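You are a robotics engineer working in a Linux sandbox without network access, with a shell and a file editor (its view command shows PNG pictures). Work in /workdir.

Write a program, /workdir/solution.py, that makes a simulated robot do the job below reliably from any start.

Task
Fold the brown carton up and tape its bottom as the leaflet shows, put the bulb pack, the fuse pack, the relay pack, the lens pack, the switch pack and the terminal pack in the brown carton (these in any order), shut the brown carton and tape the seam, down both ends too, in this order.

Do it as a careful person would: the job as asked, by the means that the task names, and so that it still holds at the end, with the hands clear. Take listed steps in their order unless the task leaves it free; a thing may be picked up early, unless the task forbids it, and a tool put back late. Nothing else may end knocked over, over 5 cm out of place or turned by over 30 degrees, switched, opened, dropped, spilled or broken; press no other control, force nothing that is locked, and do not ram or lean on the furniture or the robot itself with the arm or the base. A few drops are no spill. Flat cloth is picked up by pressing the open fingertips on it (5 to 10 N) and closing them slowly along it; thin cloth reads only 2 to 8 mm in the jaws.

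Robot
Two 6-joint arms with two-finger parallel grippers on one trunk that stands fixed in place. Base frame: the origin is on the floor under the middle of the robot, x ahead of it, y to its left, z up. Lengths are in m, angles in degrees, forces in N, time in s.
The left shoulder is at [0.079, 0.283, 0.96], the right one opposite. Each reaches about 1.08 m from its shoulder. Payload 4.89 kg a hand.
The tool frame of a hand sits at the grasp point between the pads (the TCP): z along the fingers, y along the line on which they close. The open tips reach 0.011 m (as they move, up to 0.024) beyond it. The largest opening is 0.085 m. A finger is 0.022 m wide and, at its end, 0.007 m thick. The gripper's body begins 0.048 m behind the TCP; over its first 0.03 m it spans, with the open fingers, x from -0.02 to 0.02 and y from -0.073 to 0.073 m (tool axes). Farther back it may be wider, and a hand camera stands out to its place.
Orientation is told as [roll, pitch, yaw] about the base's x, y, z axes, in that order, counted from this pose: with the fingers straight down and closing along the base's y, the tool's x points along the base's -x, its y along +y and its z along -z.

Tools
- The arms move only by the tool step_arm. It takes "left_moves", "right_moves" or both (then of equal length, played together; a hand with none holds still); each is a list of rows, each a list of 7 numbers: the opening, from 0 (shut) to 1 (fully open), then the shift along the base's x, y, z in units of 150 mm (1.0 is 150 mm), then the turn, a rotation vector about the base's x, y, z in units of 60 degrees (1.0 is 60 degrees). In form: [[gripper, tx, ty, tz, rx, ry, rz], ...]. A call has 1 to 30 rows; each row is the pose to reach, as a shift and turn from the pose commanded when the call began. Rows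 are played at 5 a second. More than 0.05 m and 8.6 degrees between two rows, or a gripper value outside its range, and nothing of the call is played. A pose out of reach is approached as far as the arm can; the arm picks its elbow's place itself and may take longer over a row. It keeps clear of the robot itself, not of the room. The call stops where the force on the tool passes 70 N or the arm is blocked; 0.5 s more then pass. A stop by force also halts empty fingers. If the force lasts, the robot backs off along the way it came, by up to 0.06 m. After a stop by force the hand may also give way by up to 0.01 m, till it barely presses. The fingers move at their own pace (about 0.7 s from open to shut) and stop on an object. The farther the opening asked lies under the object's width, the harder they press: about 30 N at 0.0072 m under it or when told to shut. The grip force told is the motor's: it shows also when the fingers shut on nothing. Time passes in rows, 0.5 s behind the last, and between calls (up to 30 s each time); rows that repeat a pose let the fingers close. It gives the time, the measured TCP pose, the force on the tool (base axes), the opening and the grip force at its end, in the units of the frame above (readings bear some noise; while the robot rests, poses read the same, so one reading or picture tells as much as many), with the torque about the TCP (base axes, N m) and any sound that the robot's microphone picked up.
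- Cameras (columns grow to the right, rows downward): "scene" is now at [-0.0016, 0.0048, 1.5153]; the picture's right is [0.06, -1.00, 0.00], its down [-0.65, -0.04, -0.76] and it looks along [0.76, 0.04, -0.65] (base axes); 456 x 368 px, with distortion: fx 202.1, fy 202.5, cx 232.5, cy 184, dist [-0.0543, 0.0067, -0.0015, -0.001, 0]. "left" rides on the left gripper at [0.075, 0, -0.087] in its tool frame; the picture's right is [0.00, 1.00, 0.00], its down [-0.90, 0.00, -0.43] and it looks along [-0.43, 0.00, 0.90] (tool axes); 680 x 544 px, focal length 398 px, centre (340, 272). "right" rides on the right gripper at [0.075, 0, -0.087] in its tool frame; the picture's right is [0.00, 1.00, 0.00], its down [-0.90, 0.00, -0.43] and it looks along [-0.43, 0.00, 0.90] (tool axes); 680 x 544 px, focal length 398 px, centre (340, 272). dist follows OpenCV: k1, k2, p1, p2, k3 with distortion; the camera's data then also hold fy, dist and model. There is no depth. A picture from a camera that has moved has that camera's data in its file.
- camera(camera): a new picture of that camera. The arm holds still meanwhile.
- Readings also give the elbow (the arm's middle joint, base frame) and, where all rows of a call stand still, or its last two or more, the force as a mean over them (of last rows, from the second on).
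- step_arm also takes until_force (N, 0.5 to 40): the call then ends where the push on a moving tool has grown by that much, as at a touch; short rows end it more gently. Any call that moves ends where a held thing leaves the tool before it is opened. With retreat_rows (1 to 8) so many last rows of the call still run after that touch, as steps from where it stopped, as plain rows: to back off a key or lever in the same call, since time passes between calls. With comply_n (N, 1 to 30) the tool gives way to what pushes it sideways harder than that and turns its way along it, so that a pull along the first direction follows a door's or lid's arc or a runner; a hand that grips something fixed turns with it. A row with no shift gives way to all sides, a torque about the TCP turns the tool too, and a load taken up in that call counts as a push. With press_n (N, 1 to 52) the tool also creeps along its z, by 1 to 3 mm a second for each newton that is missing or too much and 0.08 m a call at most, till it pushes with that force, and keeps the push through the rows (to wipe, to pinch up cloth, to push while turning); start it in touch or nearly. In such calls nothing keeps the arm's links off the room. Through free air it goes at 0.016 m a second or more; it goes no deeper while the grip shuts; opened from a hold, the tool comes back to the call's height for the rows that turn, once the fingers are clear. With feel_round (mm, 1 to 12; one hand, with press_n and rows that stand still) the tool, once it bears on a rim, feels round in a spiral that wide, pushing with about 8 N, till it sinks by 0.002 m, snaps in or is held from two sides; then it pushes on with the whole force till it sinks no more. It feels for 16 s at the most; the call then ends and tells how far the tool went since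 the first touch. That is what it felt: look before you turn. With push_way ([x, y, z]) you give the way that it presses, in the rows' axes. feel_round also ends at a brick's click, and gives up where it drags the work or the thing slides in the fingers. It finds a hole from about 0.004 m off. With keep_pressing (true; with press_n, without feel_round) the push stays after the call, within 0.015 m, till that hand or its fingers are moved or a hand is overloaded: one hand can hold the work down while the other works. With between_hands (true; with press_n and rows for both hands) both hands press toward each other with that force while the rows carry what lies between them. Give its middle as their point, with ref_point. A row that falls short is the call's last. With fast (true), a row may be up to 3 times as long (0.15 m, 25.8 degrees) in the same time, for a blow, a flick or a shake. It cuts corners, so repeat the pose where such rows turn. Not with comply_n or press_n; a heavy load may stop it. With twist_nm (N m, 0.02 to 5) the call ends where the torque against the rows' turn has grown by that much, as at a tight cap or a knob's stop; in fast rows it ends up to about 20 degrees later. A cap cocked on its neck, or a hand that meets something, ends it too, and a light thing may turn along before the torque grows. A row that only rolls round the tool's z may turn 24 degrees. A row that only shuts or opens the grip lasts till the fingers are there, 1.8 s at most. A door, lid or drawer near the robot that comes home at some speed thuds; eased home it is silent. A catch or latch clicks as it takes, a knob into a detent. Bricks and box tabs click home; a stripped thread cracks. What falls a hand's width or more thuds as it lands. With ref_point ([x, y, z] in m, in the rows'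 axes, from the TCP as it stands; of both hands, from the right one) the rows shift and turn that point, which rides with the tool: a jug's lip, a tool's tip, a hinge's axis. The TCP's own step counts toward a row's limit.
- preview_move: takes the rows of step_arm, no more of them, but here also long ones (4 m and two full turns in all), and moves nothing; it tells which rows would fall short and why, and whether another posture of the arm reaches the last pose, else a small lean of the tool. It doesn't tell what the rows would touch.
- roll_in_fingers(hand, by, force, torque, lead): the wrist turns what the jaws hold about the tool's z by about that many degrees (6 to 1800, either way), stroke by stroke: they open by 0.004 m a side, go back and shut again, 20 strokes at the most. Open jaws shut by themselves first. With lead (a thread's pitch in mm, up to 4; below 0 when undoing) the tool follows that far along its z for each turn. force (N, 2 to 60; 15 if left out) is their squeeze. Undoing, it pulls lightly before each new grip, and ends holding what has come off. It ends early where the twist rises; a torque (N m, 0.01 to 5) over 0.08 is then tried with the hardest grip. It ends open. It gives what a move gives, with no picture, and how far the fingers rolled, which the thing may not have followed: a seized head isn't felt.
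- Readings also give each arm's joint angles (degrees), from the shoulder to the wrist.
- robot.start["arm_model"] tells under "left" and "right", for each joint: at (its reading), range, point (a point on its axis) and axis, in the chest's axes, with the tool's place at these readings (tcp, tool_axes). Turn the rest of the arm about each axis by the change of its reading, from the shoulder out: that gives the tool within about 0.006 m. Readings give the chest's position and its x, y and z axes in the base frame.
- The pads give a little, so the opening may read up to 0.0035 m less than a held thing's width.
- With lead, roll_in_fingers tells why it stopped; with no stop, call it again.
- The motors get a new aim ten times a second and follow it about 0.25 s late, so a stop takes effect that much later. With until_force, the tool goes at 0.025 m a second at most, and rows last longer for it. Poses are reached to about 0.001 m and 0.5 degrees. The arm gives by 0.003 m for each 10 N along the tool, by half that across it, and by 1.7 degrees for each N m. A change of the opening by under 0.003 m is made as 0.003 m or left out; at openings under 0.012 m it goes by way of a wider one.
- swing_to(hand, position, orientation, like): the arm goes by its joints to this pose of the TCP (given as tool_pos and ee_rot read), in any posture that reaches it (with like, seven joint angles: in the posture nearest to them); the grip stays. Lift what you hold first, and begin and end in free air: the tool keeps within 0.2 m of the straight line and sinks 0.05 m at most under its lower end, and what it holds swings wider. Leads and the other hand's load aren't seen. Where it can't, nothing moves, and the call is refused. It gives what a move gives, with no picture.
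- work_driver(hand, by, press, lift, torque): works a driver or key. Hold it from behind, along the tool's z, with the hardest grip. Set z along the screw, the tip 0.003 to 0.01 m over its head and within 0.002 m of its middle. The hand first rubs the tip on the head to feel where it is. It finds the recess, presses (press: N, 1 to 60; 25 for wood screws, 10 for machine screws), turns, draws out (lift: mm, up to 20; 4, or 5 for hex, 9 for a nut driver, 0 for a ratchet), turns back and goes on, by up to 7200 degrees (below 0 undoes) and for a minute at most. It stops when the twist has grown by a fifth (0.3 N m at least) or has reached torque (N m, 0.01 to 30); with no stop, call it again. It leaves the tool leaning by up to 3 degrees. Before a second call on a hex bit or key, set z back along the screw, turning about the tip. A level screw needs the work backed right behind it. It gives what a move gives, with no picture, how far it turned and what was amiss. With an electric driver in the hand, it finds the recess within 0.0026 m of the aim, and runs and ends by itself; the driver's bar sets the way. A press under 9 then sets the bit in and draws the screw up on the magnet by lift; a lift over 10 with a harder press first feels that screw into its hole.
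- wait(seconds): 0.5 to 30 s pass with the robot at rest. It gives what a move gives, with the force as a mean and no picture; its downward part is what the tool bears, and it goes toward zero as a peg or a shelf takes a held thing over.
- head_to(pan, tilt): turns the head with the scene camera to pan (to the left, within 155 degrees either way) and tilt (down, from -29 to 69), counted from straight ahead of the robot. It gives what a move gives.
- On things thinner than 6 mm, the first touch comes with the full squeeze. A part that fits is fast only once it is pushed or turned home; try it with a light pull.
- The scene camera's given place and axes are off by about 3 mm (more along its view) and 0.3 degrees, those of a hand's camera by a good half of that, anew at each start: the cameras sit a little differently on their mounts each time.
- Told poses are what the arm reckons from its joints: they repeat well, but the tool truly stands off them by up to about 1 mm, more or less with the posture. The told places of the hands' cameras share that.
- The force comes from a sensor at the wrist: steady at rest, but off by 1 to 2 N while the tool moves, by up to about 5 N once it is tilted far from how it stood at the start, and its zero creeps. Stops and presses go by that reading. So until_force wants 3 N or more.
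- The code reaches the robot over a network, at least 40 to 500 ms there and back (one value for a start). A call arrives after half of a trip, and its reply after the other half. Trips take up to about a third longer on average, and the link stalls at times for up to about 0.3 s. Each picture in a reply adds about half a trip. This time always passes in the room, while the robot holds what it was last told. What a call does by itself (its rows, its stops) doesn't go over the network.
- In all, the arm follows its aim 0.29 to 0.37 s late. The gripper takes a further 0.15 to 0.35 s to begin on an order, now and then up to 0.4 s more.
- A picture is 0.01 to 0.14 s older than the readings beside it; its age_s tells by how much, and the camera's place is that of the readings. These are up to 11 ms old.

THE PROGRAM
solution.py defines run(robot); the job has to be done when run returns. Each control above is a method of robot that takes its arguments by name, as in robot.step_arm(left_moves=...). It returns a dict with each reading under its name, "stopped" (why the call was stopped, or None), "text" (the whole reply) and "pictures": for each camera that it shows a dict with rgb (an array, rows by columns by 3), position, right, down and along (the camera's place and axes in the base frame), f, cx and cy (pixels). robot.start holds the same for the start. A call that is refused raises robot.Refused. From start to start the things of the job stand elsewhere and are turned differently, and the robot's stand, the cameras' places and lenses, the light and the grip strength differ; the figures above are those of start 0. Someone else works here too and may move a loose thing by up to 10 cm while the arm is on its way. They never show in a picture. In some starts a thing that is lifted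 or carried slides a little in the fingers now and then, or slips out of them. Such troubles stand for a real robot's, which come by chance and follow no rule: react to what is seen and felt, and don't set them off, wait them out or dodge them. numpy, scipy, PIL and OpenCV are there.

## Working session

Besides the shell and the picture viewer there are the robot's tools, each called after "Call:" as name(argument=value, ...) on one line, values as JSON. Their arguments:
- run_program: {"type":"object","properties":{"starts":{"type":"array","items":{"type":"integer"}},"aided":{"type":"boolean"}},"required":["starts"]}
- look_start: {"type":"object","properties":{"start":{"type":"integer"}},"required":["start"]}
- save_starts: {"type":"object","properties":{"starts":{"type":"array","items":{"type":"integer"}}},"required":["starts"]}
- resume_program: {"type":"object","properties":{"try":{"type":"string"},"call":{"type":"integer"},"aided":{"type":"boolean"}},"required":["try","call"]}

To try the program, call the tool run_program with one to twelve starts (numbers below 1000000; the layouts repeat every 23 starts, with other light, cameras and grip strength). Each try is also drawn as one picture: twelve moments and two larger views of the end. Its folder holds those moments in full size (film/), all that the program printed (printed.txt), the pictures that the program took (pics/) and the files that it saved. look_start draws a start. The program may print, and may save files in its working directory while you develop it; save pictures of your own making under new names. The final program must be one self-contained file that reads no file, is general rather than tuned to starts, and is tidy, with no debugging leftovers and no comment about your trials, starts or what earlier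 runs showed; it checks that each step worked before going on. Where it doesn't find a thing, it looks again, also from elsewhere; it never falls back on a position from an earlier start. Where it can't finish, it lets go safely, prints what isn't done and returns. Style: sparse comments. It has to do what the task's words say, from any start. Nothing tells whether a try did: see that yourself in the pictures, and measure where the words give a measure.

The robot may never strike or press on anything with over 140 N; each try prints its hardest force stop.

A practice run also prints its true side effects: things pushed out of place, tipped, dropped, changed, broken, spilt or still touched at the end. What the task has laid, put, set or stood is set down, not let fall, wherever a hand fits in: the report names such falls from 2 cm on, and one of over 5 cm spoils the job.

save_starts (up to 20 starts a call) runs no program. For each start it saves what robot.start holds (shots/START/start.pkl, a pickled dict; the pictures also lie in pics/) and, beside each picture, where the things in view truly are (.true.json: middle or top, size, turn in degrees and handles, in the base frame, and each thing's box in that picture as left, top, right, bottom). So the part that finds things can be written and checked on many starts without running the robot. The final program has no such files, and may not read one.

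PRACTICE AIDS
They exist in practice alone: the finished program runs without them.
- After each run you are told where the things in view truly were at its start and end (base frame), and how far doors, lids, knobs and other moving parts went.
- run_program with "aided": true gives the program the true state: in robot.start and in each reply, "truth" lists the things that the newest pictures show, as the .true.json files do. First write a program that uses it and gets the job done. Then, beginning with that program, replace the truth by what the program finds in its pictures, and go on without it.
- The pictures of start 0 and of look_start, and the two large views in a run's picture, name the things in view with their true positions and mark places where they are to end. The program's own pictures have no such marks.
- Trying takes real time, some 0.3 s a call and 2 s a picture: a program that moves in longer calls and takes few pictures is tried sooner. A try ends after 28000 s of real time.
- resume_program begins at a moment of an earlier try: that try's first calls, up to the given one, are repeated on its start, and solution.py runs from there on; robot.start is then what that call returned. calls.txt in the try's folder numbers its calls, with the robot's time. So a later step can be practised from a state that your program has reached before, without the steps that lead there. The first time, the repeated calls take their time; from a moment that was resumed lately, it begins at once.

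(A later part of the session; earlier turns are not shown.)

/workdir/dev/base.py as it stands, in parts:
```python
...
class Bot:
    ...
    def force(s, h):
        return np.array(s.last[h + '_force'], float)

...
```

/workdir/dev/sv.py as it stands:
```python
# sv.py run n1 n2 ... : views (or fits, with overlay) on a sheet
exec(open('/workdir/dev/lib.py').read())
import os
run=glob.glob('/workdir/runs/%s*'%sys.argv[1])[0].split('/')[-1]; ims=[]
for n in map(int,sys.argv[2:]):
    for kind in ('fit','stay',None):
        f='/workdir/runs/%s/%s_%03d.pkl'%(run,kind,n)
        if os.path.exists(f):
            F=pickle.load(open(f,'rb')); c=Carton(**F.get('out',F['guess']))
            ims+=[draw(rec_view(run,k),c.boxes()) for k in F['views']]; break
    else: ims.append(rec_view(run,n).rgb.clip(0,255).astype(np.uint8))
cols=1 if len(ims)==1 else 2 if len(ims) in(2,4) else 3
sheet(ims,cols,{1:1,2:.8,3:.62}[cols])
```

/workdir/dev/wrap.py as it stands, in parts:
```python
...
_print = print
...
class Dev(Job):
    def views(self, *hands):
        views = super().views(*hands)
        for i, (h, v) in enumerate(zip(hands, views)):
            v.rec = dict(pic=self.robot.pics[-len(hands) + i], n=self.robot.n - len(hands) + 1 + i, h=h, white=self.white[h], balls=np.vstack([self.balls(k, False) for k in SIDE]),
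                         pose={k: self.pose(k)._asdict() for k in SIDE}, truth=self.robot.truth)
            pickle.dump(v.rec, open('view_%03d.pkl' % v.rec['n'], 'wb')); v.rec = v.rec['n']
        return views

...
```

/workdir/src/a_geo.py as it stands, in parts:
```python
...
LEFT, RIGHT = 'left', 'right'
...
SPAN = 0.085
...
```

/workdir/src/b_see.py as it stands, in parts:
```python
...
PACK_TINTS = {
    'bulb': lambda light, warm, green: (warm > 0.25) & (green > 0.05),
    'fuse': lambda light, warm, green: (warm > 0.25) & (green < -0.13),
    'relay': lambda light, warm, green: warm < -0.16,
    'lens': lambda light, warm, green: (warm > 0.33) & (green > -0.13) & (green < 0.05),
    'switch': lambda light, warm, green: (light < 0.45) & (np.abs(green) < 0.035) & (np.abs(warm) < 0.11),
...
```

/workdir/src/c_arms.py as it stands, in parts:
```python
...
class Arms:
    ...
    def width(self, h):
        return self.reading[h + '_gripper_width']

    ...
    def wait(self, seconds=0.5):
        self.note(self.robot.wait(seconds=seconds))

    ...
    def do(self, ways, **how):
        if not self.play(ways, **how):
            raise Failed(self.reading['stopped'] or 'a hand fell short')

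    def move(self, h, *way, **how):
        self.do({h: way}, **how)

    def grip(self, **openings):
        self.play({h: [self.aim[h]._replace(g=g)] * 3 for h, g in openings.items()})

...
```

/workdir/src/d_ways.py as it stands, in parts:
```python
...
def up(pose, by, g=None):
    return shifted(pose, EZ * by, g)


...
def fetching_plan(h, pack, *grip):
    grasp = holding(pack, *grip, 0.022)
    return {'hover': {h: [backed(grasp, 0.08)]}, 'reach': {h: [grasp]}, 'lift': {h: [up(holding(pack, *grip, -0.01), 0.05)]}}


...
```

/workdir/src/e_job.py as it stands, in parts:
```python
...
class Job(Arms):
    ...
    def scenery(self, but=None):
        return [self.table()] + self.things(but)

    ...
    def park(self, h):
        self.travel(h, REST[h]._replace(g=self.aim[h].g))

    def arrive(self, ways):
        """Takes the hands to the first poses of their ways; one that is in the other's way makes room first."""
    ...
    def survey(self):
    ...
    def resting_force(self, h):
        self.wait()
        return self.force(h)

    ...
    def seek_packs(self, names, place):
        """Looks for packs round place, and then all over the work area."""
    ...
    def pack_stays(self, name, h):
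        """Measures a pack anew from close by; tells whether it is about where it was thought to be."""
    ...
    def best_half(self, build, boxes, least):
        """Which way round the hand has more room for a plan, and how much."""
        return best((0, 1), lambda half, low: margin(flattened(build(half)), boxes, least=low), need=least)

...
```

```bash
cd /workdir; for s in 3 1 4; do echo "---- $s"; cut -c1-170 runs/041_start$s/log.txt | grep -v "stays q\|left the tool"; done
```

```text
---- 3
== #5 t11 stand_carton fla(0.7715 -0.2213 -112.8 c90 n0 f0 r0 l0) 21:03
   #30 see inv(0.6684 -0.1651 -47.6 c31 n0 f0 r0 l0) q0.89 err e-0.8 f0.5 yaw0.4 bbf=-0 fbf=0 lbf=0 ltf=-0 lw=32 rbf=-1
== #30 t88 square_carton inv(0.6684 -0.1651 -47.6 c31 n0 f0 r0 l0) 21:05
   #46 see inv(0.6920 -0.1597 -46.3 c88 n0 f0 r-1 l1) q0.83 err e1.8 f1.6 yaw1.7 bbf=-0 fbf=0 lbf=0 ltf=-0 lw=90 rbf=0
== #46 t128 fold_short_flaps inv(0.6920 -0.1597 -46.3 c90 n0 f0 r-1 l1) 21:06
   #60 see inv(0.6958 -0.1633 -46.4 c90 n57 f58 r-1 l1) q0.80 err e1.4 f2.5 yaw1.6 bbf=-0 fbf=0 lbf=59 ltf=-0 lw=91 rbf=57
   #74 see inv(0.6950 -0.1624 -46.6 c90 n60 f62 r-1 l1) q0.79 err e0.9 f2.6 yaw1.4 bbf=-0 fbf=0 lbf=61 ltf=-0 lw=91 rbf=61
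== #74 t205 fold_long_flaps inv(0.6950 -0.1624 -46.6 c90 n60 f62 r-1 l1) 21:07
   bear 0.0030 14.8
   bear 0.0065 20.4
   #98 see inv(0.7033 -0.1545 -45.6 c90 n90 f90 r90 l90) q0.88 err e-0.2 f6.2 yaw-1.6 bbf=90 fbf=90 lbf=90 ltf=-0 lw=89 rbf=90
== #98 t262 take_gun inv(0.7033 -0.1545 -45.6 c90 n90 f90 r90 l90) 21:08
   gun (0.7034 -0.5223 -12.9) 0.8882474417904631
   gun 0.8170524186784967
== #109 t292 tape_seam inv(0.7033 -0.1545 -45.6 c90 n90 f90 r90 l90) 21:09
   hold 0.1899 44.6
   bear -0.0030 3.7
   bear 0.0002 4.9
   bear 0.0023 5.9
   bear 0.0036 6.9
   bear 0.0000 7.3
   bear 0.0040 13.3
   bear 0.0080 19.7
   bear -0.0010 6.6
   bear -0.0003 6.8
   sunk -7.06104039693213 [-0.8 -1.3 18.2]
== #148 t377 put_gun_back inv(0.7033 -0.1545 -45.6 c90 n90 f90 r90 l90) 21:12
   #160 see inv(0.6996 -0.1470 -42.2 c90 n90 f90 r90 l90) q0.82 err e0.0 f-0.7 yaw0.8 bbf=90 fbf=90 lbf=90 ltf=-0 lw=88 rbf=90 rtf=-0
   tape [1.0, 1.0, 1.0]
== #160 t411 tip_carton inv(0.6996 -0.1470 -42.2 c90 n90 f90 r90 l90) 21:13
   #189 see sid(0.6824 -0.1388 -87.3 c90 n0 f0 r0 l0) q0.73 err e-1.3 f-1.6 yaw0.7 bbf=90 fbf=90 ftf=1 lbf=90 ltf=-0 lw=88 rbf=90 rtf=-0
== #189 t473 tip_carton sid(0.6824 -0.1388 -87.3 c90 n0 f0 r0 l0) 21:15
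   #218 see upr(0.6875 -0.1414 -88.4 c90 n0 f0 r0 l0) q0.67 err e1.5 f2.5 yaw-0.4 btf=1 ftf=1 lbf=90 ltf=-0 lw=88 rtf=-0
== #218 t540 open_wide upr(0.6875 -0.1414 -88.4 c90 n0 f0 r0 l0) 21:16
   #232 see upr(0.6914 -0.1793 -47.0 c90 n-1 f2 r-0 l2) q0.71 err e2.5 f2.3 yaw1.0 btf=0 ftf=1 lbf=90 ltf=-0 lw=88 rtf=-0
   #244 see upr(0.6939 -0.1754 -49.7 c90 n-0 f2 r-36 l-32) q0.68 err e1.8 f1.5 yaw0.3 btf=-36 ftf=-33 lbf=90 ltf=-0 lw=88 rtf=-0
== #244 t605 pack_up upr(0.6939 -0.1754 -49.7 c90 n-0 f2 r-36 l-32) 21:17
   #249 seek bulb err 1.8 -1.1 z0.0 yaw-1
   #249 seek fuse err 1.9 -1.2 z0.0 yaw-0
   #249 seek relay err 1.1 -1.4 z0.0 yaw-1
   #249 seek lens err 1.6 -0.8 z0.0 yaw0
   #249 seek switch err 1.3 -1.5 z0.0 yaw0
   #249 seek terminal err 1.4 -0.5 z0.0 yaw-1
== #249 t621 move_pack upr(0.6939 -0.1754 -49.7 c90 n-0 f2 r-36 l-32) 21:18
    fuse right (1, 6) 1 0 (0.6790 -0.1068 40.3) 20
   #255 fuse q0.90 err 0.3 -3.6 z0.0 yaw-0
   short 0.0000
   #265 fuse q0.82 err 1.8 1.7 z0.2 yaw-1
== #265 t676 move_pack upr(0.6939 -0.1754 -49.7 c90 n-0 f2 r-36 l-32) 21:19
    bulb right (1, 6) 0 1 (0.6286 -0.1494 40.3) 20
   #269 bulb q0.90 err -0.8 2.9 z0.0 yaw-0
   short -0.0003
   #280 bulb q0.84 err -1.9 -2.1 z0.2 yaw0
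== #280 t720 move_pack upr(0.6939 -0.1754 -49.7 c90 n-0 f2 r-36 l-32) 21:20
    lens right (1, 6) 0 0 (0.7591 -0.2014 40.3) 20
   #285 lens q0.87 err -0.3 1.6 z0.0 yaw-1
   short -0.0001
   #296 lens q0.82 err 1.1 1.9 z0.2 yaw1
== #296 t774 move_pack upr(0.6939 -0.1754 -49.7 c90 n-0 f2 r-36 l-32) 21:21
    relay right (1, -20) 1 0 (0.7088 -0.2440 40.3) 20
   #301 relay q0.89 err -0.1 -2.2 z0.0 yaw-0
   short -0.0006
   #312 relay q0.85 err 1.2 0.9 z0.2 yaw-0
== #312 t820 move_pack upr(0.6939 -0.1754 -49.7 c90 n-0 f2 r-36 l-32) 21:22
    terminal right (1, -26) 1 1 (0.7190 -0.1541 40.3) 0
   #317 terminal q0.89 err 0.6 -1.0 z0.0 yaw-0
   short -0.0005
   #328 terminal q0.79 err -1.6 -1.5 z-0.4 yaw0
== #328 t869 move_pack upr(0.6939 -0.1754 -49.7 c90 n-0 f2 r-36 l-32) 21:23
    switch left (1, -20) 0 0 (0.6687 -0.1967 40.3) 0
   #332 switch q0.86 err 0.2 1.4 z0.0 yaw-0
   short 0.0002
   #342 switch q0.73 err 12.0 11.8 z-0.4 yaw1
== #342 t916 fold_short_flaps upr(0.6939 -0.1754 -49.7 c90 n-0 f2 r-36 l-32) 21:24
   #355 see upr(0.6937 -0.1750 -50.4 c90 n56 f59 r-36 l-32) q0.76 err e0.7 f1.6 yaw0.6 btf=-36 ftf=-33 lbf=90 ltf=57 lw=88 rtf=58
   #367 see upr(0.6937 -0.1750 -50.4 c90 n59 f62 r-36 l-32) q0.75 err e0.7 f1.6 yaw0.6 btf=-36 ftf=-33 lbf=90 ltf=60 lw=88 rtf=61
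== #367 t992 fold_long_flaps upr(0.6937 -0.1750 -50.4 c90 n59 f62 r-36 l-32) 21:25
   bear 0.0030 13.5
   bear 0.0070 19.1
   #392 see upr(0.6999 -0.1718 -46.8 c90 n90 f90 r90 l90) q0.92 err e4.3 f1.8 yaw1.2 bbf=90 btf=90 ftf=88 lbf=90 ltf=90 lw=88 rtf=90
== #392 t1055 take_gun upr(0.6999 -0.1718 -46.8 c90 n90 f90 r90 l90) 21:27
   gun (0.7078 -0.5242 -12.9) 0.9126924866560711
   gun 0.8359872725775108
== #403 t1085 tape_seam upr(0.6999 -0.1718 -46.8 c90 n90 f90 r90 l90) 21:28
   hold 0.1908 44.2
   bear -0.0030 4.3
   bear -0.0003 5.0
   bear 0.0017 7.0
   bear 0.0000 6.7
   bear 0.0007 6.6
   bear 0.0014 9.2
   bear 0.0040 9.4
   bear 0.0080 17.5
   bear -0.0010 7.3
   sunk -6.330059669280719 [-1.7 -0.4 17.2]
== #442 t1170 put_gun_back upr(0.6999 -0.1718 -46.8 c90 n90 f90 r90 l90) 21:32
   #454 see upr(0.6983 -0.1651 -45.8 c90 n90 f90 r90 l90) q0.88 err e-1.1 f-0.6 yaw0.2 btf=90 ftf=90 lbf=90 ltf=90 lw=88 rtf=90
   tape [1.0, 1.0, 1.0]
== #456 t1211 end upr(0.6983 -0.1651 -45.8 c90 n90 f90 r90 l90) 21:33
---- 1
== #5 t12 stand_carton fla(0.7369 -0.2529 -110.6 c90 n0 f0 r0 l0) 21:03
   #30 see inv(0.6778 -0.1735 -47.5 c30 n0 f0 r0 l0) q0.90 err e-0.6 f0.2 yaw0.5 bbf=-2 fbf=1 lbf=-0 ltf=-1 lw=30 rbf=-1
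== #30 t87 square_carton inv(0.6778 -0.1735 -47.5 c30 n0 f0 r0 l0) 21:05
   #46 see inv(0.6856 -0.1799 -47.3 c89 n0 f0 r0 l-1) q0.86 err e-0.4 f0.5 yaw0.7 bbf=-2 fbf=1 lbf=-0 ltf=-1 lw=90 rbf=0
== #46 t126 fold_short_flaps inv(0.6856 -0.1799 -47.3 c90 n0 f0 r0 l-1) 21:06
   #59 see inv(0.6830 -0.1786 -47.6 c90 n60 f58 r1 l-2) q0.83 err e-1.7 f-0.5 yaw0.4 bbf=-2 fbf=1 lbf=58 ltf=-1 lw=90 rbf=60
== #59 t163 fold_long_flaps inv(0.6830 -0.1786 -47.6 c90 n60 f58 r1 l-2) 21:06
   bear 0.0030 15.9
   bear 0.0056 20.2
   #83 see inv(0.6828 -0.1782 -48.3 c90 n90 f90 r90 l90) q0.90 err e-1.5 f2.5 yaw-0.3 bbf=89 fbf=90 lbf=90 ltf=-1 lw=89 rbf=90
== #83 t218 take_gun inv(0.6828 -0.1782 -48.3 c90 n90 f90 r90 l90) 21:08
   gun (0.7312 -0.6032 26.9) 0.9268395254667654
   gun 0.8407072719075097
== #94 t248 tape_seam inv(0.6828 -0.1782 -48.3 c90 n90 f90 r90 l90) 21:09
   hold 0.1924 37.2
   bear -0.0030 3.4
   bear 0.0004 5.6
   bear 0.0020 6.4
   bear 0.0029 6.4
   bear 0.0038 6.7
   bear 0.0045 7.4
   bear 0.0000 8.8
   bear 0.0040 11.8
   bear 0.0080 19.1
   bear -0.0010 5.9
   bear 0.0003 7.0
   sunk -5.772476645348077 [ 0.1 -1.6 19. ]
== #138 t341 put_gun_back inv(0.6828 -0.1782 -48.3 c90 n90 f90 r90 l90) 21:12
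   #150 see inv(0.6831 -0.1682 -46.3 c90 n90 f90 r90 l90) q0.89 err e-0.8 f-1.1 yaw0.7 bbf=90 fbf=90 lbf=90 ltf=-1 lw=89 rbf=90 rtf=-1
   tape [1.0, 1.0, 1.0]
== #150 t379 tip_carton inv(0.6831 -0.1682 -46.3 c90 n90 f90 r90 l90) 21:13
   #178 see sid(0.6773 -0.1615 -86.9 c90 n0 f0 r0 l0) q0.85 err e0.8 f-3.8 yaw1.1 bbf=90 fbf=90 ftf=1 lbf=90 ltf=-1 lw=89 rbf=90 rtf=-1
== #178 t438 tip_carton sid(0.6773 -0.1615 -86.9 c90 n0 f0 r0 l0) 21:15
   #210 see upr(0.6805 -0.1601 -88.8 c90 n0 f0 r0 l0) q0.72 err e-1.0 f-0.5 yaw-0.8 btf=1 ftf=1 lbf=90 ltf=-1 lw=89 rtf=-1
== #210 t511 open_wide upr(0.6805 -0.1601 -88.8 c90 n0 f0 r0 l0) 21:16
   #224 see upr(0.6842 -0.2014 -47.7 c90 n0 f0 r1 l1) q0.73 err e0.1 f-0.5 yaw0.3 btf=-0 ftf=1 lbf=90 ltf=-1 lw=89 rtf=-1
   #236 see upr(0.6850 -0.1975 -49.9 c90 n1 f-1 r-37 l-35) q0.70 err e-1.0 f-0.5 yaw0.1 btf=-36 ftf=-34 lbf=90 ltf=-1 lw=89 rtf=-1
== #236 t574 pack_up upr(0.6850 -0.1975 -49.9 c90 n1 f-1 r-37 l-35) 21:17
   #240 seek bulb err -0.6 -0.5 z0.0 yaw0
   #240 seek fuse err -1.4 -0.2 z0.0 yaw0
   #240 seek relay err -1.5 0.3 z0.0 yaw-1
   #240 seek lens err -1.3 -0.5 z0.0 yaw1
   #240 seek switch err -0.8 -0.0 z0.0 yaw0
   #240 seek terminal err -1.1 -0.4 z0.0 yaw-0
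== #240 t588 move_pack upr(0.6850 -0.1975 -49.9 c90 n1 f-1 r-37 l-35) 21:18
    fuse right (1, 6) 1 0 (0.6702 -0.1288 40.1) 20
   #246 fuse q0.87 err -1.7 1.3 z0.0 yaw0
   short 0.0001
   #257 fuse q0.84 err -1.3 0.7 z0.2 yaw1
== #257 t642 move_pack upr(0.6850 -0.1975 -49.9 c90 n1 f-1 r-37 l-35) 21:19
    bulb right (1, 6) 0 1 (0.6198 -0.1714 40.1) 20
   #261 bulb q0.90 err 0.1 1.2 z0.0 yaw0
   short 0.0001
   #273 bulb q0.85 err -1.1 0.7 z0.2 yaw-1
== #273 t690 move_pack upr(0.6850 -0.1975 -49.9 c90 n1 f-1 r-37 l-35) 21:20
    lens right (1, 6) 0 0 (0.7502 -0.2236 40.1) 20
   #278 lens q0.89 err 0.2 0.4 z0.0 yaw1
   short 0.0003
   #289 lens q0.83 err 0.4 0.1 z0.2 yaw-1
== #289 t739 move_pack upr(0.6850 -0.1975 -49.9 c90 n1 f-1 r-37 l-35) 21:21
    relay right (1, 6) 0 1 (0.6997 -0.2662 40.1) 20
   #294 relay q0.90 err -0.7 1.1 z0.0 yaw0
   #301 stopped in row 10 (right hand): the force on the tool changed by as much as was asked; the commanded pose now lies on the row's line, as far along as the tool got
   short 0.0045
   #305 relay q0.87 err -1.4 1.1 z0.2 yaw1
== #305 t786 move_pack upr(0.6850 -0.1975 -49.9 c90 n1 f-1 r-37 l-35) 21:22
    terminal right (1, -20) 1 1 (0.7102 -0.1762 40.1) 0
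   #310 terminal q0.90 err -1.9 1.2 z0.0 yaw1
   short 0.0004
   #321 terminal q0.87 err -0.3 2.0 z-0.4 yaw-0
== #321 t832 move_pack upr(0.6850 -0.1975 -49.9 c90 n1 f-1 r-37 l-35) 21:23
    switch right (1, -20) 1 0 (0.6597 -0.2188 40.1) 0
   #326 switch q0.87 err -1.1 1.5 z0.0 yaw0
   short 0.0002
   #337 switch q0.00 None
   #341 seek switch None
   #345 seek switch None
   #349 seek switch None
   #353 seek switch None
   #353 failed l F[-0.5, -0.4, 0.4] w0.0853 r F[-0.7, -0.1, -1.1] w0.0853
== #353 t922 end upr(0.6850 -0.1975 -49.9 c90 n1 f-1 r-37 l-35) 21:25
---- 4
== #5 t11 stand_carton fla(0.8321 -0.2147 -104.4 c90 n0 f0 r0 l0) 21:03
   #31 see inv(0.7697 -0.1319 -48.3 c33 n0 f0 r0 l0) q0.83 err e-0.9 f-1.0 yaw-0.3 bbf=-3 fbf=1 lbf=0 ltf=-1 lw=34 rbf=-0
== #31 t90 square_carton inv(0.7697 -0.1319 -48.3 c33 n0 f0 r0 l0) 21:05
   #48 see inv(0.7842 -0.1384 -47.2 c89 n-0 f-1 r1 l-3) q0.81 err e0.1 f0.2 yaw0.8 bbf=-3 fbf=1 lbf=-0 ltf=-1 lw=90 rbf=-0
== #48 t134 fold_short_flaps inv(0.7842 -0.1384 -47.2 c90 n-0 f-1 r1 l-3) 21:06
   #61 see inv(0.7734 -0.1279 -47.1 c90 n56 f64 r1 l-3) q0.82 err e-0.5 f-0.4 yaw0.9 bbf=-3 fbf=1 lbf=56 ltf=-1 lw=90 rbf=64
   #75 see inv(0.7734 -0.1279 -47.1 c90 n60 f64 r1 l-3) q0.81 err e-1.2 f-0.4 yaw-0.1 bbf=-3 fbf=1 lbf=60 ltf=-1 lw=90 rbf=65
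== #75 t209 fold_long_flaps inv(0.7734 -0.1279 -47.1 c90 n60 f64 r1 l-3) 21:07
   bear 0.0030 6.2
   bear 0.0070 27.1
   bear 0.0030 21.1
   #101 see inv(0.7768 -0.1246 -47.2 c90 n90 f90 r90 l90) q0.88 err e-0.5 f1.5 yaw-0.2 bbf=90 fbf=90 lbf=90 ltf=-1 lw=89 rbf=90
== #101 t270 take_gun inv(0.7768 -0.1246 -47.2 c90 n90 f90 r90 l90) 21:09
   gun (0.8006 -0.5568 7.9) 0.9107155415536573
   gun 0.8516064812409223
== #113 t304 tape_seam inv(0.7768 -0.1246 -47.2 c90 n90 f90 r90 l90) 21:10
   hold 0.1891 34.1
   bear -0.0030 3.0
   bear 0.0007 4.7
   bear 0.0030 5.5
   bear 0.0047 6.6
   bear 0.0054 7.1
   bear 0.0000 9.0
   bear 0.0040 12.5
   bear 0.0080 20.2
   bear -0.0010 6.6
   bear -0.0002 6.8
   sunk -6.810459486477567 [-2.9 -0.1 21.2]
== #154 t391 put_gun_back inv(0.7768 -0.1246 -47.2 c90 n90 f90 r90 l90) 21:13
   #165 see inv(0.7761 -0.1161 -44.9 c90 n90 f90 r90 l90) q0.91 err e0.8 f-0.7 yaw0.1 bbf=90 btf=2 fbf=90 lbf=90 ltf=-1 lw=89 rbf=90 rtf=-0
   tape [1.0, 1.0, 1.0]
== #165 t422 tip_carton inv(0.7761 -0.1161 -44.9 c90 n90 f90 r90 l90) 21:14
   #193 see sid(0.7756 -0.1416 -87.7 c90 n0 f0 r0 l0) q0.86 err e1.0 f-2.5 yaw0.3 bbf=90 fbf=90 ftf=1 lbf=90 ltf=-1 lw=89 rbf=90 rtf=-0
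== #193 t483 tip_carton sid(0.7756 -0.1416 -87.7 c90 n0 f0 r0 l0) 21:15
   #222 see upr(0.7778 -0.1396 -88.7 c90 n0 f0 r0 l0) q0.71 err e-0.9 f-0.1 yaw-0.7 btf=1 ftf=1 lbf=90 ltf=-1 lw=89 rtf=-0
== #222 t550 open_wide upr(0.7778 -0.1396 -88.7 c90 n0 f0 r0 l0) 21:17
   #236 see upr(0.7827 -0.1609 -47.6 c90 n0 f0 r-1 l1) q0.72 err e0.4 f0.5 yaw0.4 btf=-0 ftf=1 lbf=90 ltf=-1 lw=89 rtf=-0
   #248 see upr(0.7841 -0.1579 -50.2 c90 n-1 f0 r-37 l-34) q0.68 err e0.3 f0.6 yaw-0.2 btf=-36 ftf=-34 lbf=90 ltf=-1 lw=89 rtf=-0
== #248 t616 pack_up upr(0.7841 -0.1579 -50.2 c90 n-1 f0 r-37 l-34) 21:18
   #252 seek bulb err -0.2 -0.4 z0.0 yaw-1
   #252 seek fuse err -0.1 -1.4 z0.0 yaw-0
   #252 seek relay err -0.5 -0.9 z0.0 yaw-1
   #252 seek lens err -0.4 -0.8 z0.0 yaw-2
   #252 seek switch err 0.2 -1.0 z0.0 yaw-0
   #252 seek terminal err -2.7 -0.5 z0.0 yaw5
== #252 t627 move_pack upr(0.7841 -0.1579 -50.2 c90 n-1 f0 r-37 l-34) 21:18
    fuse right (1, 6) 1 0 (0.7698 -0.0891 39.8) 20
   #257 fuse q0.89 err 0.2 -2.0 z0.0 yaw-0
   short 0.0003
   #267 fuse q0.86 err 0.2 1.2 z0.2 yaw1
== #267 t681 move_pack upr(0.7841 -0.1579 -50.2 c90 n-1 f0 r-37 l-34) 21:19
    bulb right (1, 6) 0 1 (0.7191 -0.1314 39.8) 20
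   #271 bulb q0.90 err -0.5 1.7 z0.0 yaw-0
== #276 t702 move_pack upr(0.7841 -0.1579 -50.2 c90 n-1 f0 r-37 l-34) 21:20
    bulb right (1, 6) 0 1 (0.7191 -0.1314 39.8) 20
   #280 bulb q0.83 err -15.1 7.7 z0.0 yaw-89
== #280 t705 move_pack upr(0.7841 -0.1579 -50.2 c90 n-1 f0 r-37 l-34) 21:20
    bulb right (1, 6) 0 1 (0.7191 -0.1314 39.8) 20
   #284 bulb q0.89 err -0.6 0.1 z0.0 yaw-1
== #284 t713 move_pack upr(0.7841 -0.1579 -50.2 c90 n-1 f0 r-37 l-34) 21:20
    bulb right (1, 6) 0 1 (0.7191 -0.1314 39.8) 20
   #288 bulb q0.82 err -14.9 8.0 z0.0 yaw-90
== #288 t721 move_pack upr(0.7841 -0.1579 -50.2 c90 n-1 f0 r-37 l-34) 21:20
    bulb right (1, 6) 0 1 (0.7191 -0.1314 39.8) 20
   #292 bulb q0.89 err -0.5 0.5 z0.0 yaw-0
== #292 t729 move_pack upr(0.7841 -0.1579 -50.2 c90 n-1 f0 r-37 l-34) 21:20
    bulb right (1, 6) 0 1 (0.7191 -0.1314 39.8) 20
   #296 bulb q0.82 err -14.9 7.7 z0.0 yaw-89
== #296 t737 move_pack upr(0.7841 -0.1579 -50.2 c90 n-1 f0 r-37 l-34) 21:20
    bulb right (1, 6) 0 1 (0.7191 -0.1314 39.8) 20
   #300 bulb q0.89 err -0.8 0.4 z0.0 yaw-1
== #300 t746 move_pack upr(0.7841 -0.1579 -50.2 c90 n-1 f0 r-37 l-34) 21:20
    bulb right (1, 6) 0 1 (0.7191 -0.1314 39.8) 20
   #304 bulb q0.82 err -15.0 7.8 z0.0 yaw-89
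== #304 t753 move_pack upr(0.7841 -0.1579 -50.2 c90 n-1 f0 r-37 l-34) 21:20
    bulb right (1, 6) 0 1 (0.7191 -0.1314 39.8) 20
   #308 bulb q0.89 err -0.6 0.4 z0.0 yaw-0
== #308 t761 move_pack upr(0.7841 -0.1579 -50.2 c90 n-1 f0 r-37 l-34) 21:21
    bulb right (1, 6) 0 1 (0.7191 -0.1314 39.8) 20
   #312 bulb q0.82 err -14.9 7.6 z0.0 yaw-89
== #312 t769 move_pack upr(0.7841 -0.1579 -50.2 c90 n-1 f0 r-37 l-34) 21:21
    bulb right (1, 6) 0 1 (0.7191 -0.1314 39.8) 20
   #316 bulb q0.89 err -0.6 0.6 z0.0 yaw-1
== #316 t777 move_pack upr(0.7841 -0.1579 -50.2 c90 n-1 f0 r-37 l-34) 21:21
    bulb right (1, 6) 0 1 (0.7191 -0.1314 39.8) 20
   #320 bulb q0.82 err -14.9 7.5 z0.0 yaw-89
== #320 t785 move_pack upr(0.7841 -0.1579 -50.2 c90 n-1 f0 r-37 l-34) 21:21
    bulb right (1, 6) 0 1 (0.7191 -0.1314 39.8) 20
   #324 bulb q0.89 err -0.7 0.4 z0.0 yaw-0
== #324 t794 move_pack upr(0.7841 -0.1579 -50.2 c90 n-1 f0 r-37 l-34) 21:21
    bulb right (1, 6) 0 1 (0.7191 -0.1314 39.8) 20
   #328 bulb q0.81 err -14.5 7.7 z0.0 yaw-89
== #328 t802 move_pack upr(0.7841 -0.1579 -50.2 c90 n-1 f0 r-37 l-34) 21:21
    bulb right (1, 6) 0 1 (0.7191 -0.1314 39.8) 20
   #332 bulb q0.89 err -0.7 0.3 z0.0 yaw-1
== #332 t810 move_pack upr(0.7841 -0.1579 -50.2 c90 n-1 f0 r-37 l-34) 21:21
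    bulb right (1, 6) 0 1 (0.7191 -0.1314 39.8) 20
   #336 bulb q0.80 err -15.0 7.8 z0.0 yaw-89
== #336 t816 move_pack upr(0.7841 -0.1579 -50.2 c90 n-1 f0 r-37 l-34) 21:21
    bulb right (1, 6) 0 1 (0.7191 -0.1314 39.8) 20
   #340 bulb q0.89 err -0.5 0.4 z0.0 yaw-0
== #340 t824 move_pack upr(0.7841 -0.1579 -50.2 c90 n-1 f0 r-37 l-34) 21:22
    bulb right (1, 6) 0 1 (0.7191 -0.1314 39.8) 20
   #344 bulb q0.82 err -15.0 7.9 z0.0 yaw-89
== #344 t832 move_pack upr(0.7841 -0.1579 -50.2 c90 n-1 f0 r-37 l-34) 21:22
    bulb right (1, 6) 0 1 (0.7191 -0.1314 39.8) 20
   #348 bulb q0.89 err -0.5 0.6 z0.0 yaw-1
== #348 t841 move_pack upr(0.7841 -0.1579 -50.2 c90 n-1 f0 r-37 l-34) 21:22
    bulb right (1, 6) 0 1 (0.7191 -0.1314 39.8) 20
   #352 bulb q0.81 err -15.0 8.3 z0.0 yaw-89
== #352 t849 move_pack upr(0.7841 -0.1579 -50.2 c90 n-1 f0 r-37 l-34) 21:22
    bulb right (1, 6) 0 1 (0.7191 -0.1314 39.8) 20
   #356 bulb q0.89 err -1.1 0.4 z0.0 yaw-1
== #356 t856 move_pack upr(0.7841 -0.1579 -50.2 c90 n-1 f0 r-37 l-34) 21:22
    bulb right (1, 6) 0 1 (0.7191 -0.1314 39.8) 20
   #360 bulb q0.81 err -14.9 7.8 z0.0 yaw-89
== #360 t864 move_pack upr(0.7841 -0.1579 -50.2 c90 n-1 f0 r-37 l-34) 21:22
    bulb right (1, 6) 0 1 (0.7191 -0.1314 39.8) 20
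   #364 bulb q0.89 err -0.5 0.3 z0.0 yaw-1
== #364 t872 move_pack upr(0.7841 -0.1579 -50.2 c90 n-1 f0 r-37 l-34) 21:22
    bulb right (1, 6) 0 1 (0.7191 -0.1314 39.8) 20
   #368 bulb q0.82 err -15.2 8.0 z0.0 yaw-89
== #368 t880 move_pack upr(0.7841 -0.1579 -50.2 c90 n-1 f0 r-37 l-34) 21:23
    bulb right (1, 6) 0 1 (0.7191 -0.1314 39.8) 20
   #372 bulb q0.89 err -0.6 0.4 z0.0 yaw-1
== #372 t888 move_pack upr(0.7841 -0.1579 -50.2 c90 n-1 f0 r-37 l-34) 21:23
    bulb right (1, 6) 0 1 (0.7191 -0.1314 39.8) 20
   #376 bulb q0.82 err -14.9 7.9 z0.0 yaw-89
== #376 t896 move_pack upr(0.7841 -0.1579 -50.2 c90 n-1 f0 r-37 l-34) 21:23
    bulb right (1, 6) 0 1 (0.7191 -0.1314 39.8) 20
   #380 bulb q0.89 err -0.5 0.6 z0.0 yaw-1
== #380 t904 move_pack upr(0.7841 -0.1579 -50.2 c90 n-1 f0 r-37 l-34) 21:23
    bulb right (1, 6) 0 1 (0.7191 -0.1314 39.8) 20
   #384 bulb q0.82 err -14.6 7.7 z0.0 yaw-89
== #384 t912 move_pack upr(0.7841 -0.1579 -50.2 c90 n-1 f0 r-37 l-34) 21:23
    bulb right (1, 6) 0 1 (0.7191 -0.1314 39.8) 20
   #388 bulb q0.89 err -0.7 0.4 z0.0 yaw-1
   #388 failed l F[-0.4, 0.5, -0.3] w0.0853 r F[0.0, -0.6, -0.1] w0.0645
== #388 t921 end upr(0.7841 -0.1579 -50.2 c90 n-1 f0 r-37 l-34) 21:23
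```

View /workdir/runs/041_start3/film.png

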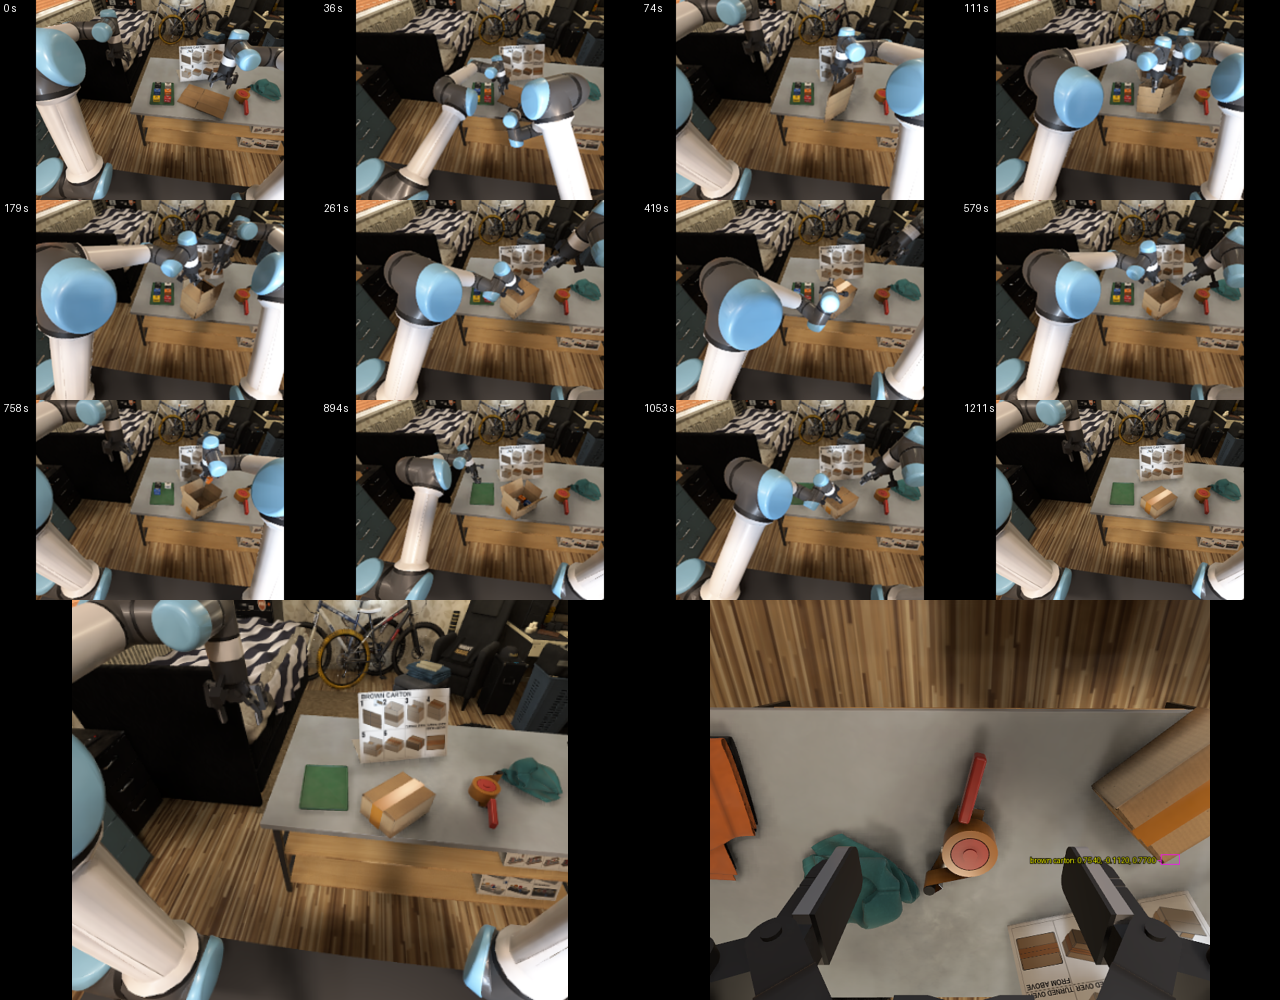

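```bash
cd /workdir; sed -n '88,102p;268,277p' runs/041_start4/calls.txt | cut -c1-150; cp solution.py /tmp/keep.py; printf 'def run(robot):\n    print(robot.start["left_force"], robot.start["right_force"], robot.start["left_gripper_force"])\n' > solution.py; python3 dev/sv.py 041_start4 271 280
```

```text
88 246.8 s step_arm
89 250.1 s step_arm
90 251.3 s wait
91 254.7 s step_arm
92 256.0 s step_arm
93 258.1 s step_arm
94 259.4 s wait
95 262.0 s step_arm
96 263.2 s wait
97 264.5 s step_arm
98 265.7 s wait
99 268.8 s step_arm
100 270.0 s wait
101 270.2 s camera
102 277.5 s step_arm
268 683.0 s step_arm
269 689.1 s step_arm
270 690.3 s wait
271 690.5 s camera
272 691.7 s step_arm
273 695.8 s step_arm
274 698.4 s step_arm
275 700.2 s step_arm
276 701.5 s step_arm
277 702.6 s step_arm
```

View /tmp/m.png

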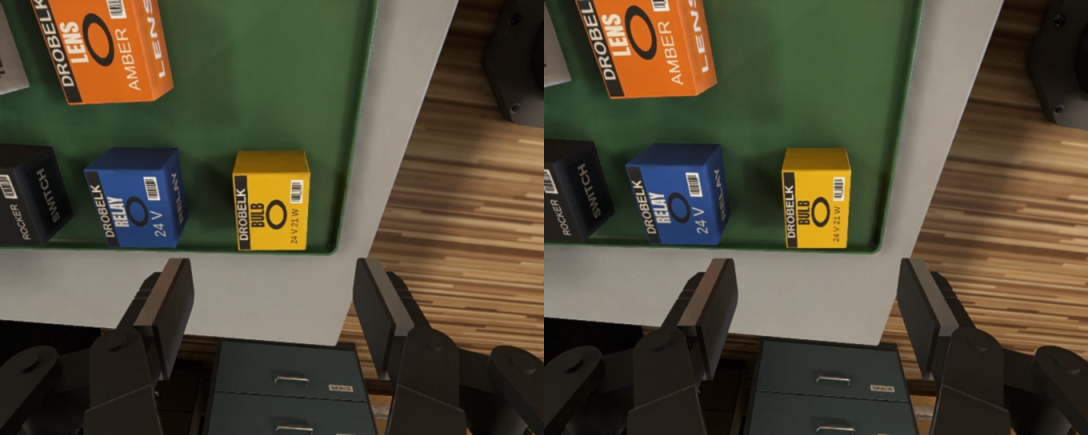

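```bash
cd /workdir; cat > dev/e30.py <<'EOF'
def script(job):
    job.survey()
    job.seek_packs(PACK_TINTS, job.tray.c)
    for name in ('bulb', 'fuse'):
        pack = job.packs[name]; h = LEFT
        boxes = job.scenery(name)[1:] + job.carton.boxes()
        half, room = job.best_half(lambda half: fetching_plan(h, pack, 1, 0, half), boxes, -0.003)
        job.park(RIGHT)
        job.arrive(fetching_plan(h, pack, 1, 0, half)['hover'])
        job.pack_stays(name, h)
        plan = fetching_plan(h, job.packs[name], 1, 0, half)
        job.do(plan['hover']); job.do(plan['reach'], step=0.02)
        out = []
        for w in (0.043, 0.042, 0.0415, 0.041, 0.0405, 0.04, 0.039, 0.038, 0.036, 0.034, 0.032, 0.0):
            job.grip(left=0.05 / SPAN); job.grip(left=w / SPAN); job.wait()
            out.append('%.1f:%.1f/%.0f' % (w * 1000, job.width(h) * 1000, job.reading['left_gripper_force']))
        _print(name, ' '.join(out))
        job.grip(left=0.064 / SPAN); job.do(plan['hover'])
EOF
dev/build dev/e30.py
```

```text
1959 lines
```

Call:
run_program(starts=[4,3])

```text
start 4: the program ran to its end; ended at 172 s after 98 calls; force stops 0; side effects: post box0 broken; post box1 broken; picture: runs/042_start4/film.png
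truly, at the start (base frame, m): bulb pack middle [0.764, 0.164, 0.742], turned -82.0 degrees; brown carton inside top [0.811, -0.128, 0.798], turned -105.0 degrees; fuse pack middle [0.772, 0.079, 0.742], turned -87.0 degrees; relay pack middle [0.844, 0.172, 0.742], turned -83.0 degrees; lens pack middle [0.852, 0.086, 0.742], turned -80.0 degrees; switch pack middle [0.923, 0.18, 0.742], turned -86.0 degrees; terminal pack middle [0.931, 0.094, 0.742], turned -84.0 degrees; brown carton back bottom flap middle [0.73, -0.262, 0.731], turned to 0.0 degrees (shut 90.0, open 0.0); brown carton back wall middle [0.814, -0.284, 0.731], turned to 178.0 degrees (shut 90.0, open 0.0); brown carton back top flap middle [0.897, -0.306, 0.731], turned to 0.0 degrees (shut 90.0, open 0.0); brown carton front bottom flap middle [0.768, -0.117, 0.722], turned to 0.0 degrees (shut 90.0, open 0.0); brown carton left bottom flap middle [0.78, -0.089, 0.728], turned to 0.0 degrees (shut 90.0, open 0.0); brown carton left wall middle [0.859, -0.11, 0.728], turned to 2.0 degrees (shut 90.0, open 0.0); brown carton front top flap middle [0.935, -0.161, 0.722], turned to 0.0 degrees (shut 90.0, open 0.0); brown carton left top flap middle [0.939, -0.131, 0.728], turned to 0.0 degrees (shut 90.0, open 0.0); red tape gun middle [0.889, -0.527, 0.749], turned 8.0 degrees
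truly, at the end (base frame, m): brown carton middle [0.852, -0.139, 0.722], turned -105.0 degrees; bulb pack middle [0.765, 0.164, 0.742], turned -82.0 degrees; brown carton inside top [0.811, -0.128, 0.798], turned -105.0 degrees; fuse pack middle [0.773, 0.078, 0.742], turned -88.0 degrees; relay pack middle [0.844, 0.172, 0.742], turned -83.0 degrees; lens pack middle [0.852, 0.086, 0.742], turned -80.0 degrees; switch pack middle [0.923, 0.18, 0.742], turned -86.0 degrees; terminal pack middle [0.932, 0.094, 0.742], turned -84.0 degrees; green packing tray middle [0.848, 0.129, 0.726], turned -84.0 degrees; brown carton left bottom flap middle [0.78, -0.089, 0.728], turned to 0.0 degrees (shut 90.0, open 0.0); brown carton front bottom flap middle [0.768, -0.117, 0.722], turned to 0.0 degrees (shut 90.0, open 0.0); brown carton left wall middle [0.859, -0.11, 0.728], turned to 2.0 degrees (shut 90.0, open 0.0); brown carton left top flap middle [0.939, -0.131, 0.728], turned to 0.0 degrees (shut 90.0, open 0.0); brown carton front top flap middle [0.935, -0.161, 0.722], turned to 0.0 degrees (shut 90.0, open 0.0); brown carton back bottom flap middle [0.73, -0.262, 0.731], turned to 0.0 degrees (shut 90.0, open 0.0); brown carton back wall middle [0.814, -0.284, 0.731], turned to 178.0 degrees (shut 90.0, open 0.0)
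truly, parts that move: brown carton back bottom flap turns from 90 (shut) to 0 (open) degrees: 0 at the start, 0 to 0 on the way, 0 at the end; brown carton back wall turns from 90 (shut) to 0 (open) degrees: 178 at the start, 178 to 178 on the way, 178 at the end; brown carton back top flap turns from 90 (shut) to 0 (open) degrees: 0 at the start, 0 to 0 on the way, 0 at the end; brown carton front bottom flap turns from 90 (shut) to 0 (open) degrees: 0 at the start, 0 to 0 on the way, 0 at the end; brown carton left bottom flap turns from 90 (shut) to 0 (open) degrees: 0 at the start, 0 to 0 on the way, 0 at the end; brown carton left wall turns from 90 (shut) to 0 (open) degrees: 2 at the start, 2 to 2 on the way, 2 at the end; brown carton front top flap turns from 90 (shut) to 0 (open) degrees: 0 at the start, 0 to 0 on the way, 0 at the end; brown carton left top flap turns from 90 (shut) to 0 (open) degrees: 0 at the start, 0 to 0 on the way, 0 at the end
bulb 43.0:43.2/0 42.0:42.4/0 41.5:42.1/2 41.0:41.6/3 40.5:41.6/4 40.0:40.3/0 39.0:39.5/0 38.0:38.7/1 36.0:38.5/9 34.0:38.0/20 32.0:36.9/25 0.0:32.8/38
fuse 43.0:43.7/0 42.0:42.1/1 41.5:42.1/0 41.0:41.6/3 40.5:41.6/4 40.0:40.0/1 39.0:40.0/3 38.0:39.5/7 36.0:39.3/19 34.0:39.3/29 32.0:37.7/27 0.0:34.8/44
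OK

start 3: the program ran to its end; ended at 172 s after 97 calls; force stops 0; side effects: none; picture: runs/042_start3/film.png
truly, at the start (base frame, m): bulb pack middle [0.721, 0.151, 0.742], turned -83.0 degrees; brown carton inside top [0.761, -0.135, 0.798], turned -113.0 degrees; fuse pack middle [0.728, 0.066, 0.742], turned -88.0 degrees; relay pack middle [0.801, 0.158, 0.742], turned -84.0 degrees; lens pack middle [0.807, 0.072, 0.742], turned -81.0 degrees; switch pack middle [0.88, 0.164, 0.742], turned -87.0 degrees; terminal pack middle [0.887, 0.078, 0.742], turned -85.0 degrees; brown carton back bottom flap middle [0.661, -0.256, 0.731], turned to 0.0 degrees (shut 90.0, open 0.0); brown carton back wall middle [0.74, -0.29, 0.731], turned to 178.0 degrees (shut 90.0, open 0.0); brown carton front bottom flap middle [0.72, -0.118, 0.722], turned to 0.0 degrees (shut 90.0, open 0.0); brown carton left bottom flap middle [0.735, -0.092, 0.728], turned to 0.0 degrees (shut 90.0, open 0.0); brown carton back top flap middle [0.82, -0.324, 0.731], turned to 0.0 degrees (shut 90.0, open 0.0); brown carton left wall middle [0.811, -0.124, 0.728], turned to 2.0 degrees (shut 90.0, open 0.0); brown carton front top flap middle [0.879, -0.186, 0.722], turned to 0.0 degrees (shut 90.0, open 0.0); brown carton left top flap middle [0.887, -0.157, 0.728], turned to 0.0 degrees (shut 90.0, open 0.0); green packing tray middle [0.804, 0.115, 0.726], turned -85.0 degrees
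truly, at the end (base frame, m): brown carton middle [0.799, -0.152, 0.722], turned -113.0 degrees; bulb pack middle [0.721, 0.151, 0.742], turned -83.0 degrees; brown carton inside top [0.761, -0.135, 0.798], turned -113.0 degrees; fuse pack middle [0.728, 0.066, 0.742], turned -89.0 degrees; relay pack middle [0.801, 0.158, 0.742], turned -84.0 degrees; lens pack middle [0.808, 0.072, 0.742], turned -81.0 degrees; switch pack middle [0.88, 0.164, 0.742], turned -87.0 degrees; terminal pack middle [0.887, 0.078, 0.742], turned -85.0 degrees; green packing tray middle [0.804, 0.115, 0.726], turned -85.0 degrees; brown carton left bottom flap middle [0.735, -0.092, 0.728], turned to 0.0 degrees (shut 90.0, open 0.0); brown carton front bottom flap middle [0.72, -0.118, 0.722], turned to 0.0 degrees (shut 90.0, open 0.0); brown carton left wall middle [0.811, -0.124, 0.728], turned to 2.0 degrees (shut 90.0, open 0.0); brown carton left top flap middle [0.887, -0.157, 0.728], turned to 0.0 degrees (shut 90.0, open 0.0); brown carton front top flap middle [0.879, -0.186, 0.722], turned to 0.0 degrees (shut 90.0, open 0.0); brown carton back bottom flap middle [0.661, -0.256, 0.731], turned to 0.0 degrees (shut 90.0, open 0.0); brown carton back wall middle [0.74, -0.29, 0.731], turned to 178.0 degrees (shut 90.0, open 0.0)
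truly, parts that move: brown carton back bottom flap turns from 90 (shut) to 0 (open) degrees: 0 at the start, 0 to 0 on the way, 0 at the end; brown carton back wall turns from 90 (shut) to 0 (open) degrees: 178 at the start, 178 to 178 on the way, 178 at the end; brown carton front bottom flap turns from 90 (shut) to 0 (open) degrees: 0 at the start, 0 to 0 on the way, 0 at the end; brown carton left bottom flap turns from 90 (shut) to 0 (open) degrees: 0 at the start, 0 to 0 on the way, 0 at the end; brown carton back top flap turns from 90 (shut) to 0 (open) degrees: 0 at the start, 0 to 0 on the way, 0 at the end; brown carton left wall turns from 90 (shut) to 0 (open) degrees: 2 at the start, 2 to 2 on the way, 2 at the end; brown carton front top flap turns from 90 (shut) to 0 (open) degrees: 0 at the start, 0 to 0 on the way, 0 at the end; brown carton left top flap turns from 90 (shut) to 0 (open) degrees: 0 at the start, 0 to 0 on the way, 0 at the end
bulb 43.0:43.2/0 42.0:42.5/0 41.5:42.1/2 41.0:42.1/2 40.5:42.1/2 40.0:41.8/4 39.0:41.8/6 38.0:41.8/8 36.0:41.8/13 34.0:41.0/21 32.0:41.0/17 0.0:41.0/21
fuse 43.0:43.2/0 42.0:42.1/0 41.5:42.1/2 41.0:42.1/2 40.5:42.1/2 40.0:42.1/4 39.0:41.8/6 38.0:41.8/8 36.0:41.8/13 34.0:41.0/20 32.0:41.0/18 0.0:41.0/22
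OK
```

```bash
cd /workdir; cat > dev/e30.py <<'EOF'
def script(job):
    job.survey()
    job.seek_packs(PACK_TINTS, job.tray.c)
    job.park(RIGHT)
    for name, ws in (('bulb', (0.041, 0.0405, 0.04)), ('fuse', (0.04, 0.039)), ('relay', (0.039,)), ('lens', (0.038,)), ('terminal', (0.037,)), ('switch', (0.0405, 0.036))):
        pack = job.packs[name]; h = LEFT
        boxes = job.scenery(name)[1:] + job.carton.boxes()
        for lean in (0, 15, -15, 30, -30):
            half, room = job.best_half(lambda half: fetching_plan(h, pack, 1, lean, half), boxes, -0.003)
            if half is not None: break
        else: continue
        job.arrive(fetching_plan(h, pack, 1, lean, half)['hover'])
        job.pack_stays(name, h)
        plan = fetching_plan(h, job.packs[name], 1, lean, half)
        job.do(plan['hover']); job.do(plan['reach'], step=0.02)
        out = []
        g0 = job.aim[h]
        for w in ws:
            job.grip(left=0.045 / SPAN); f0 = job.resting_force(h); job.grip(left=w / SPAN); job.wait()
            s = '%.1f:%.1f/%.0f' % (w * 1000, job.width(h) * 1000, job.reading['left_gripper_force'])
            a = job.aim[h]
            job.move(h, up(a, 0.012), step=0.012); job.move(h, up(a, 0.03), up(a, 0.012), up(a, 0.03), up(a, 0.012))
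            job.views(h); t = job.robot.truth.get(name + ' pack')
            out.append(s + ' z%s w%.1f Fz%.1f;' % (t and t['centre'][2], job.width(h) * 1000, (job.force(h) - f0)[2]))
            job.move(h, a, step=0.006)
        _print(name, ' '.join(out))
        job.grip(left=0.064 / SPAN); job.do(plan['hover'])
EOF
dev/build dev/e30.py
```

```text
1968 lines
```

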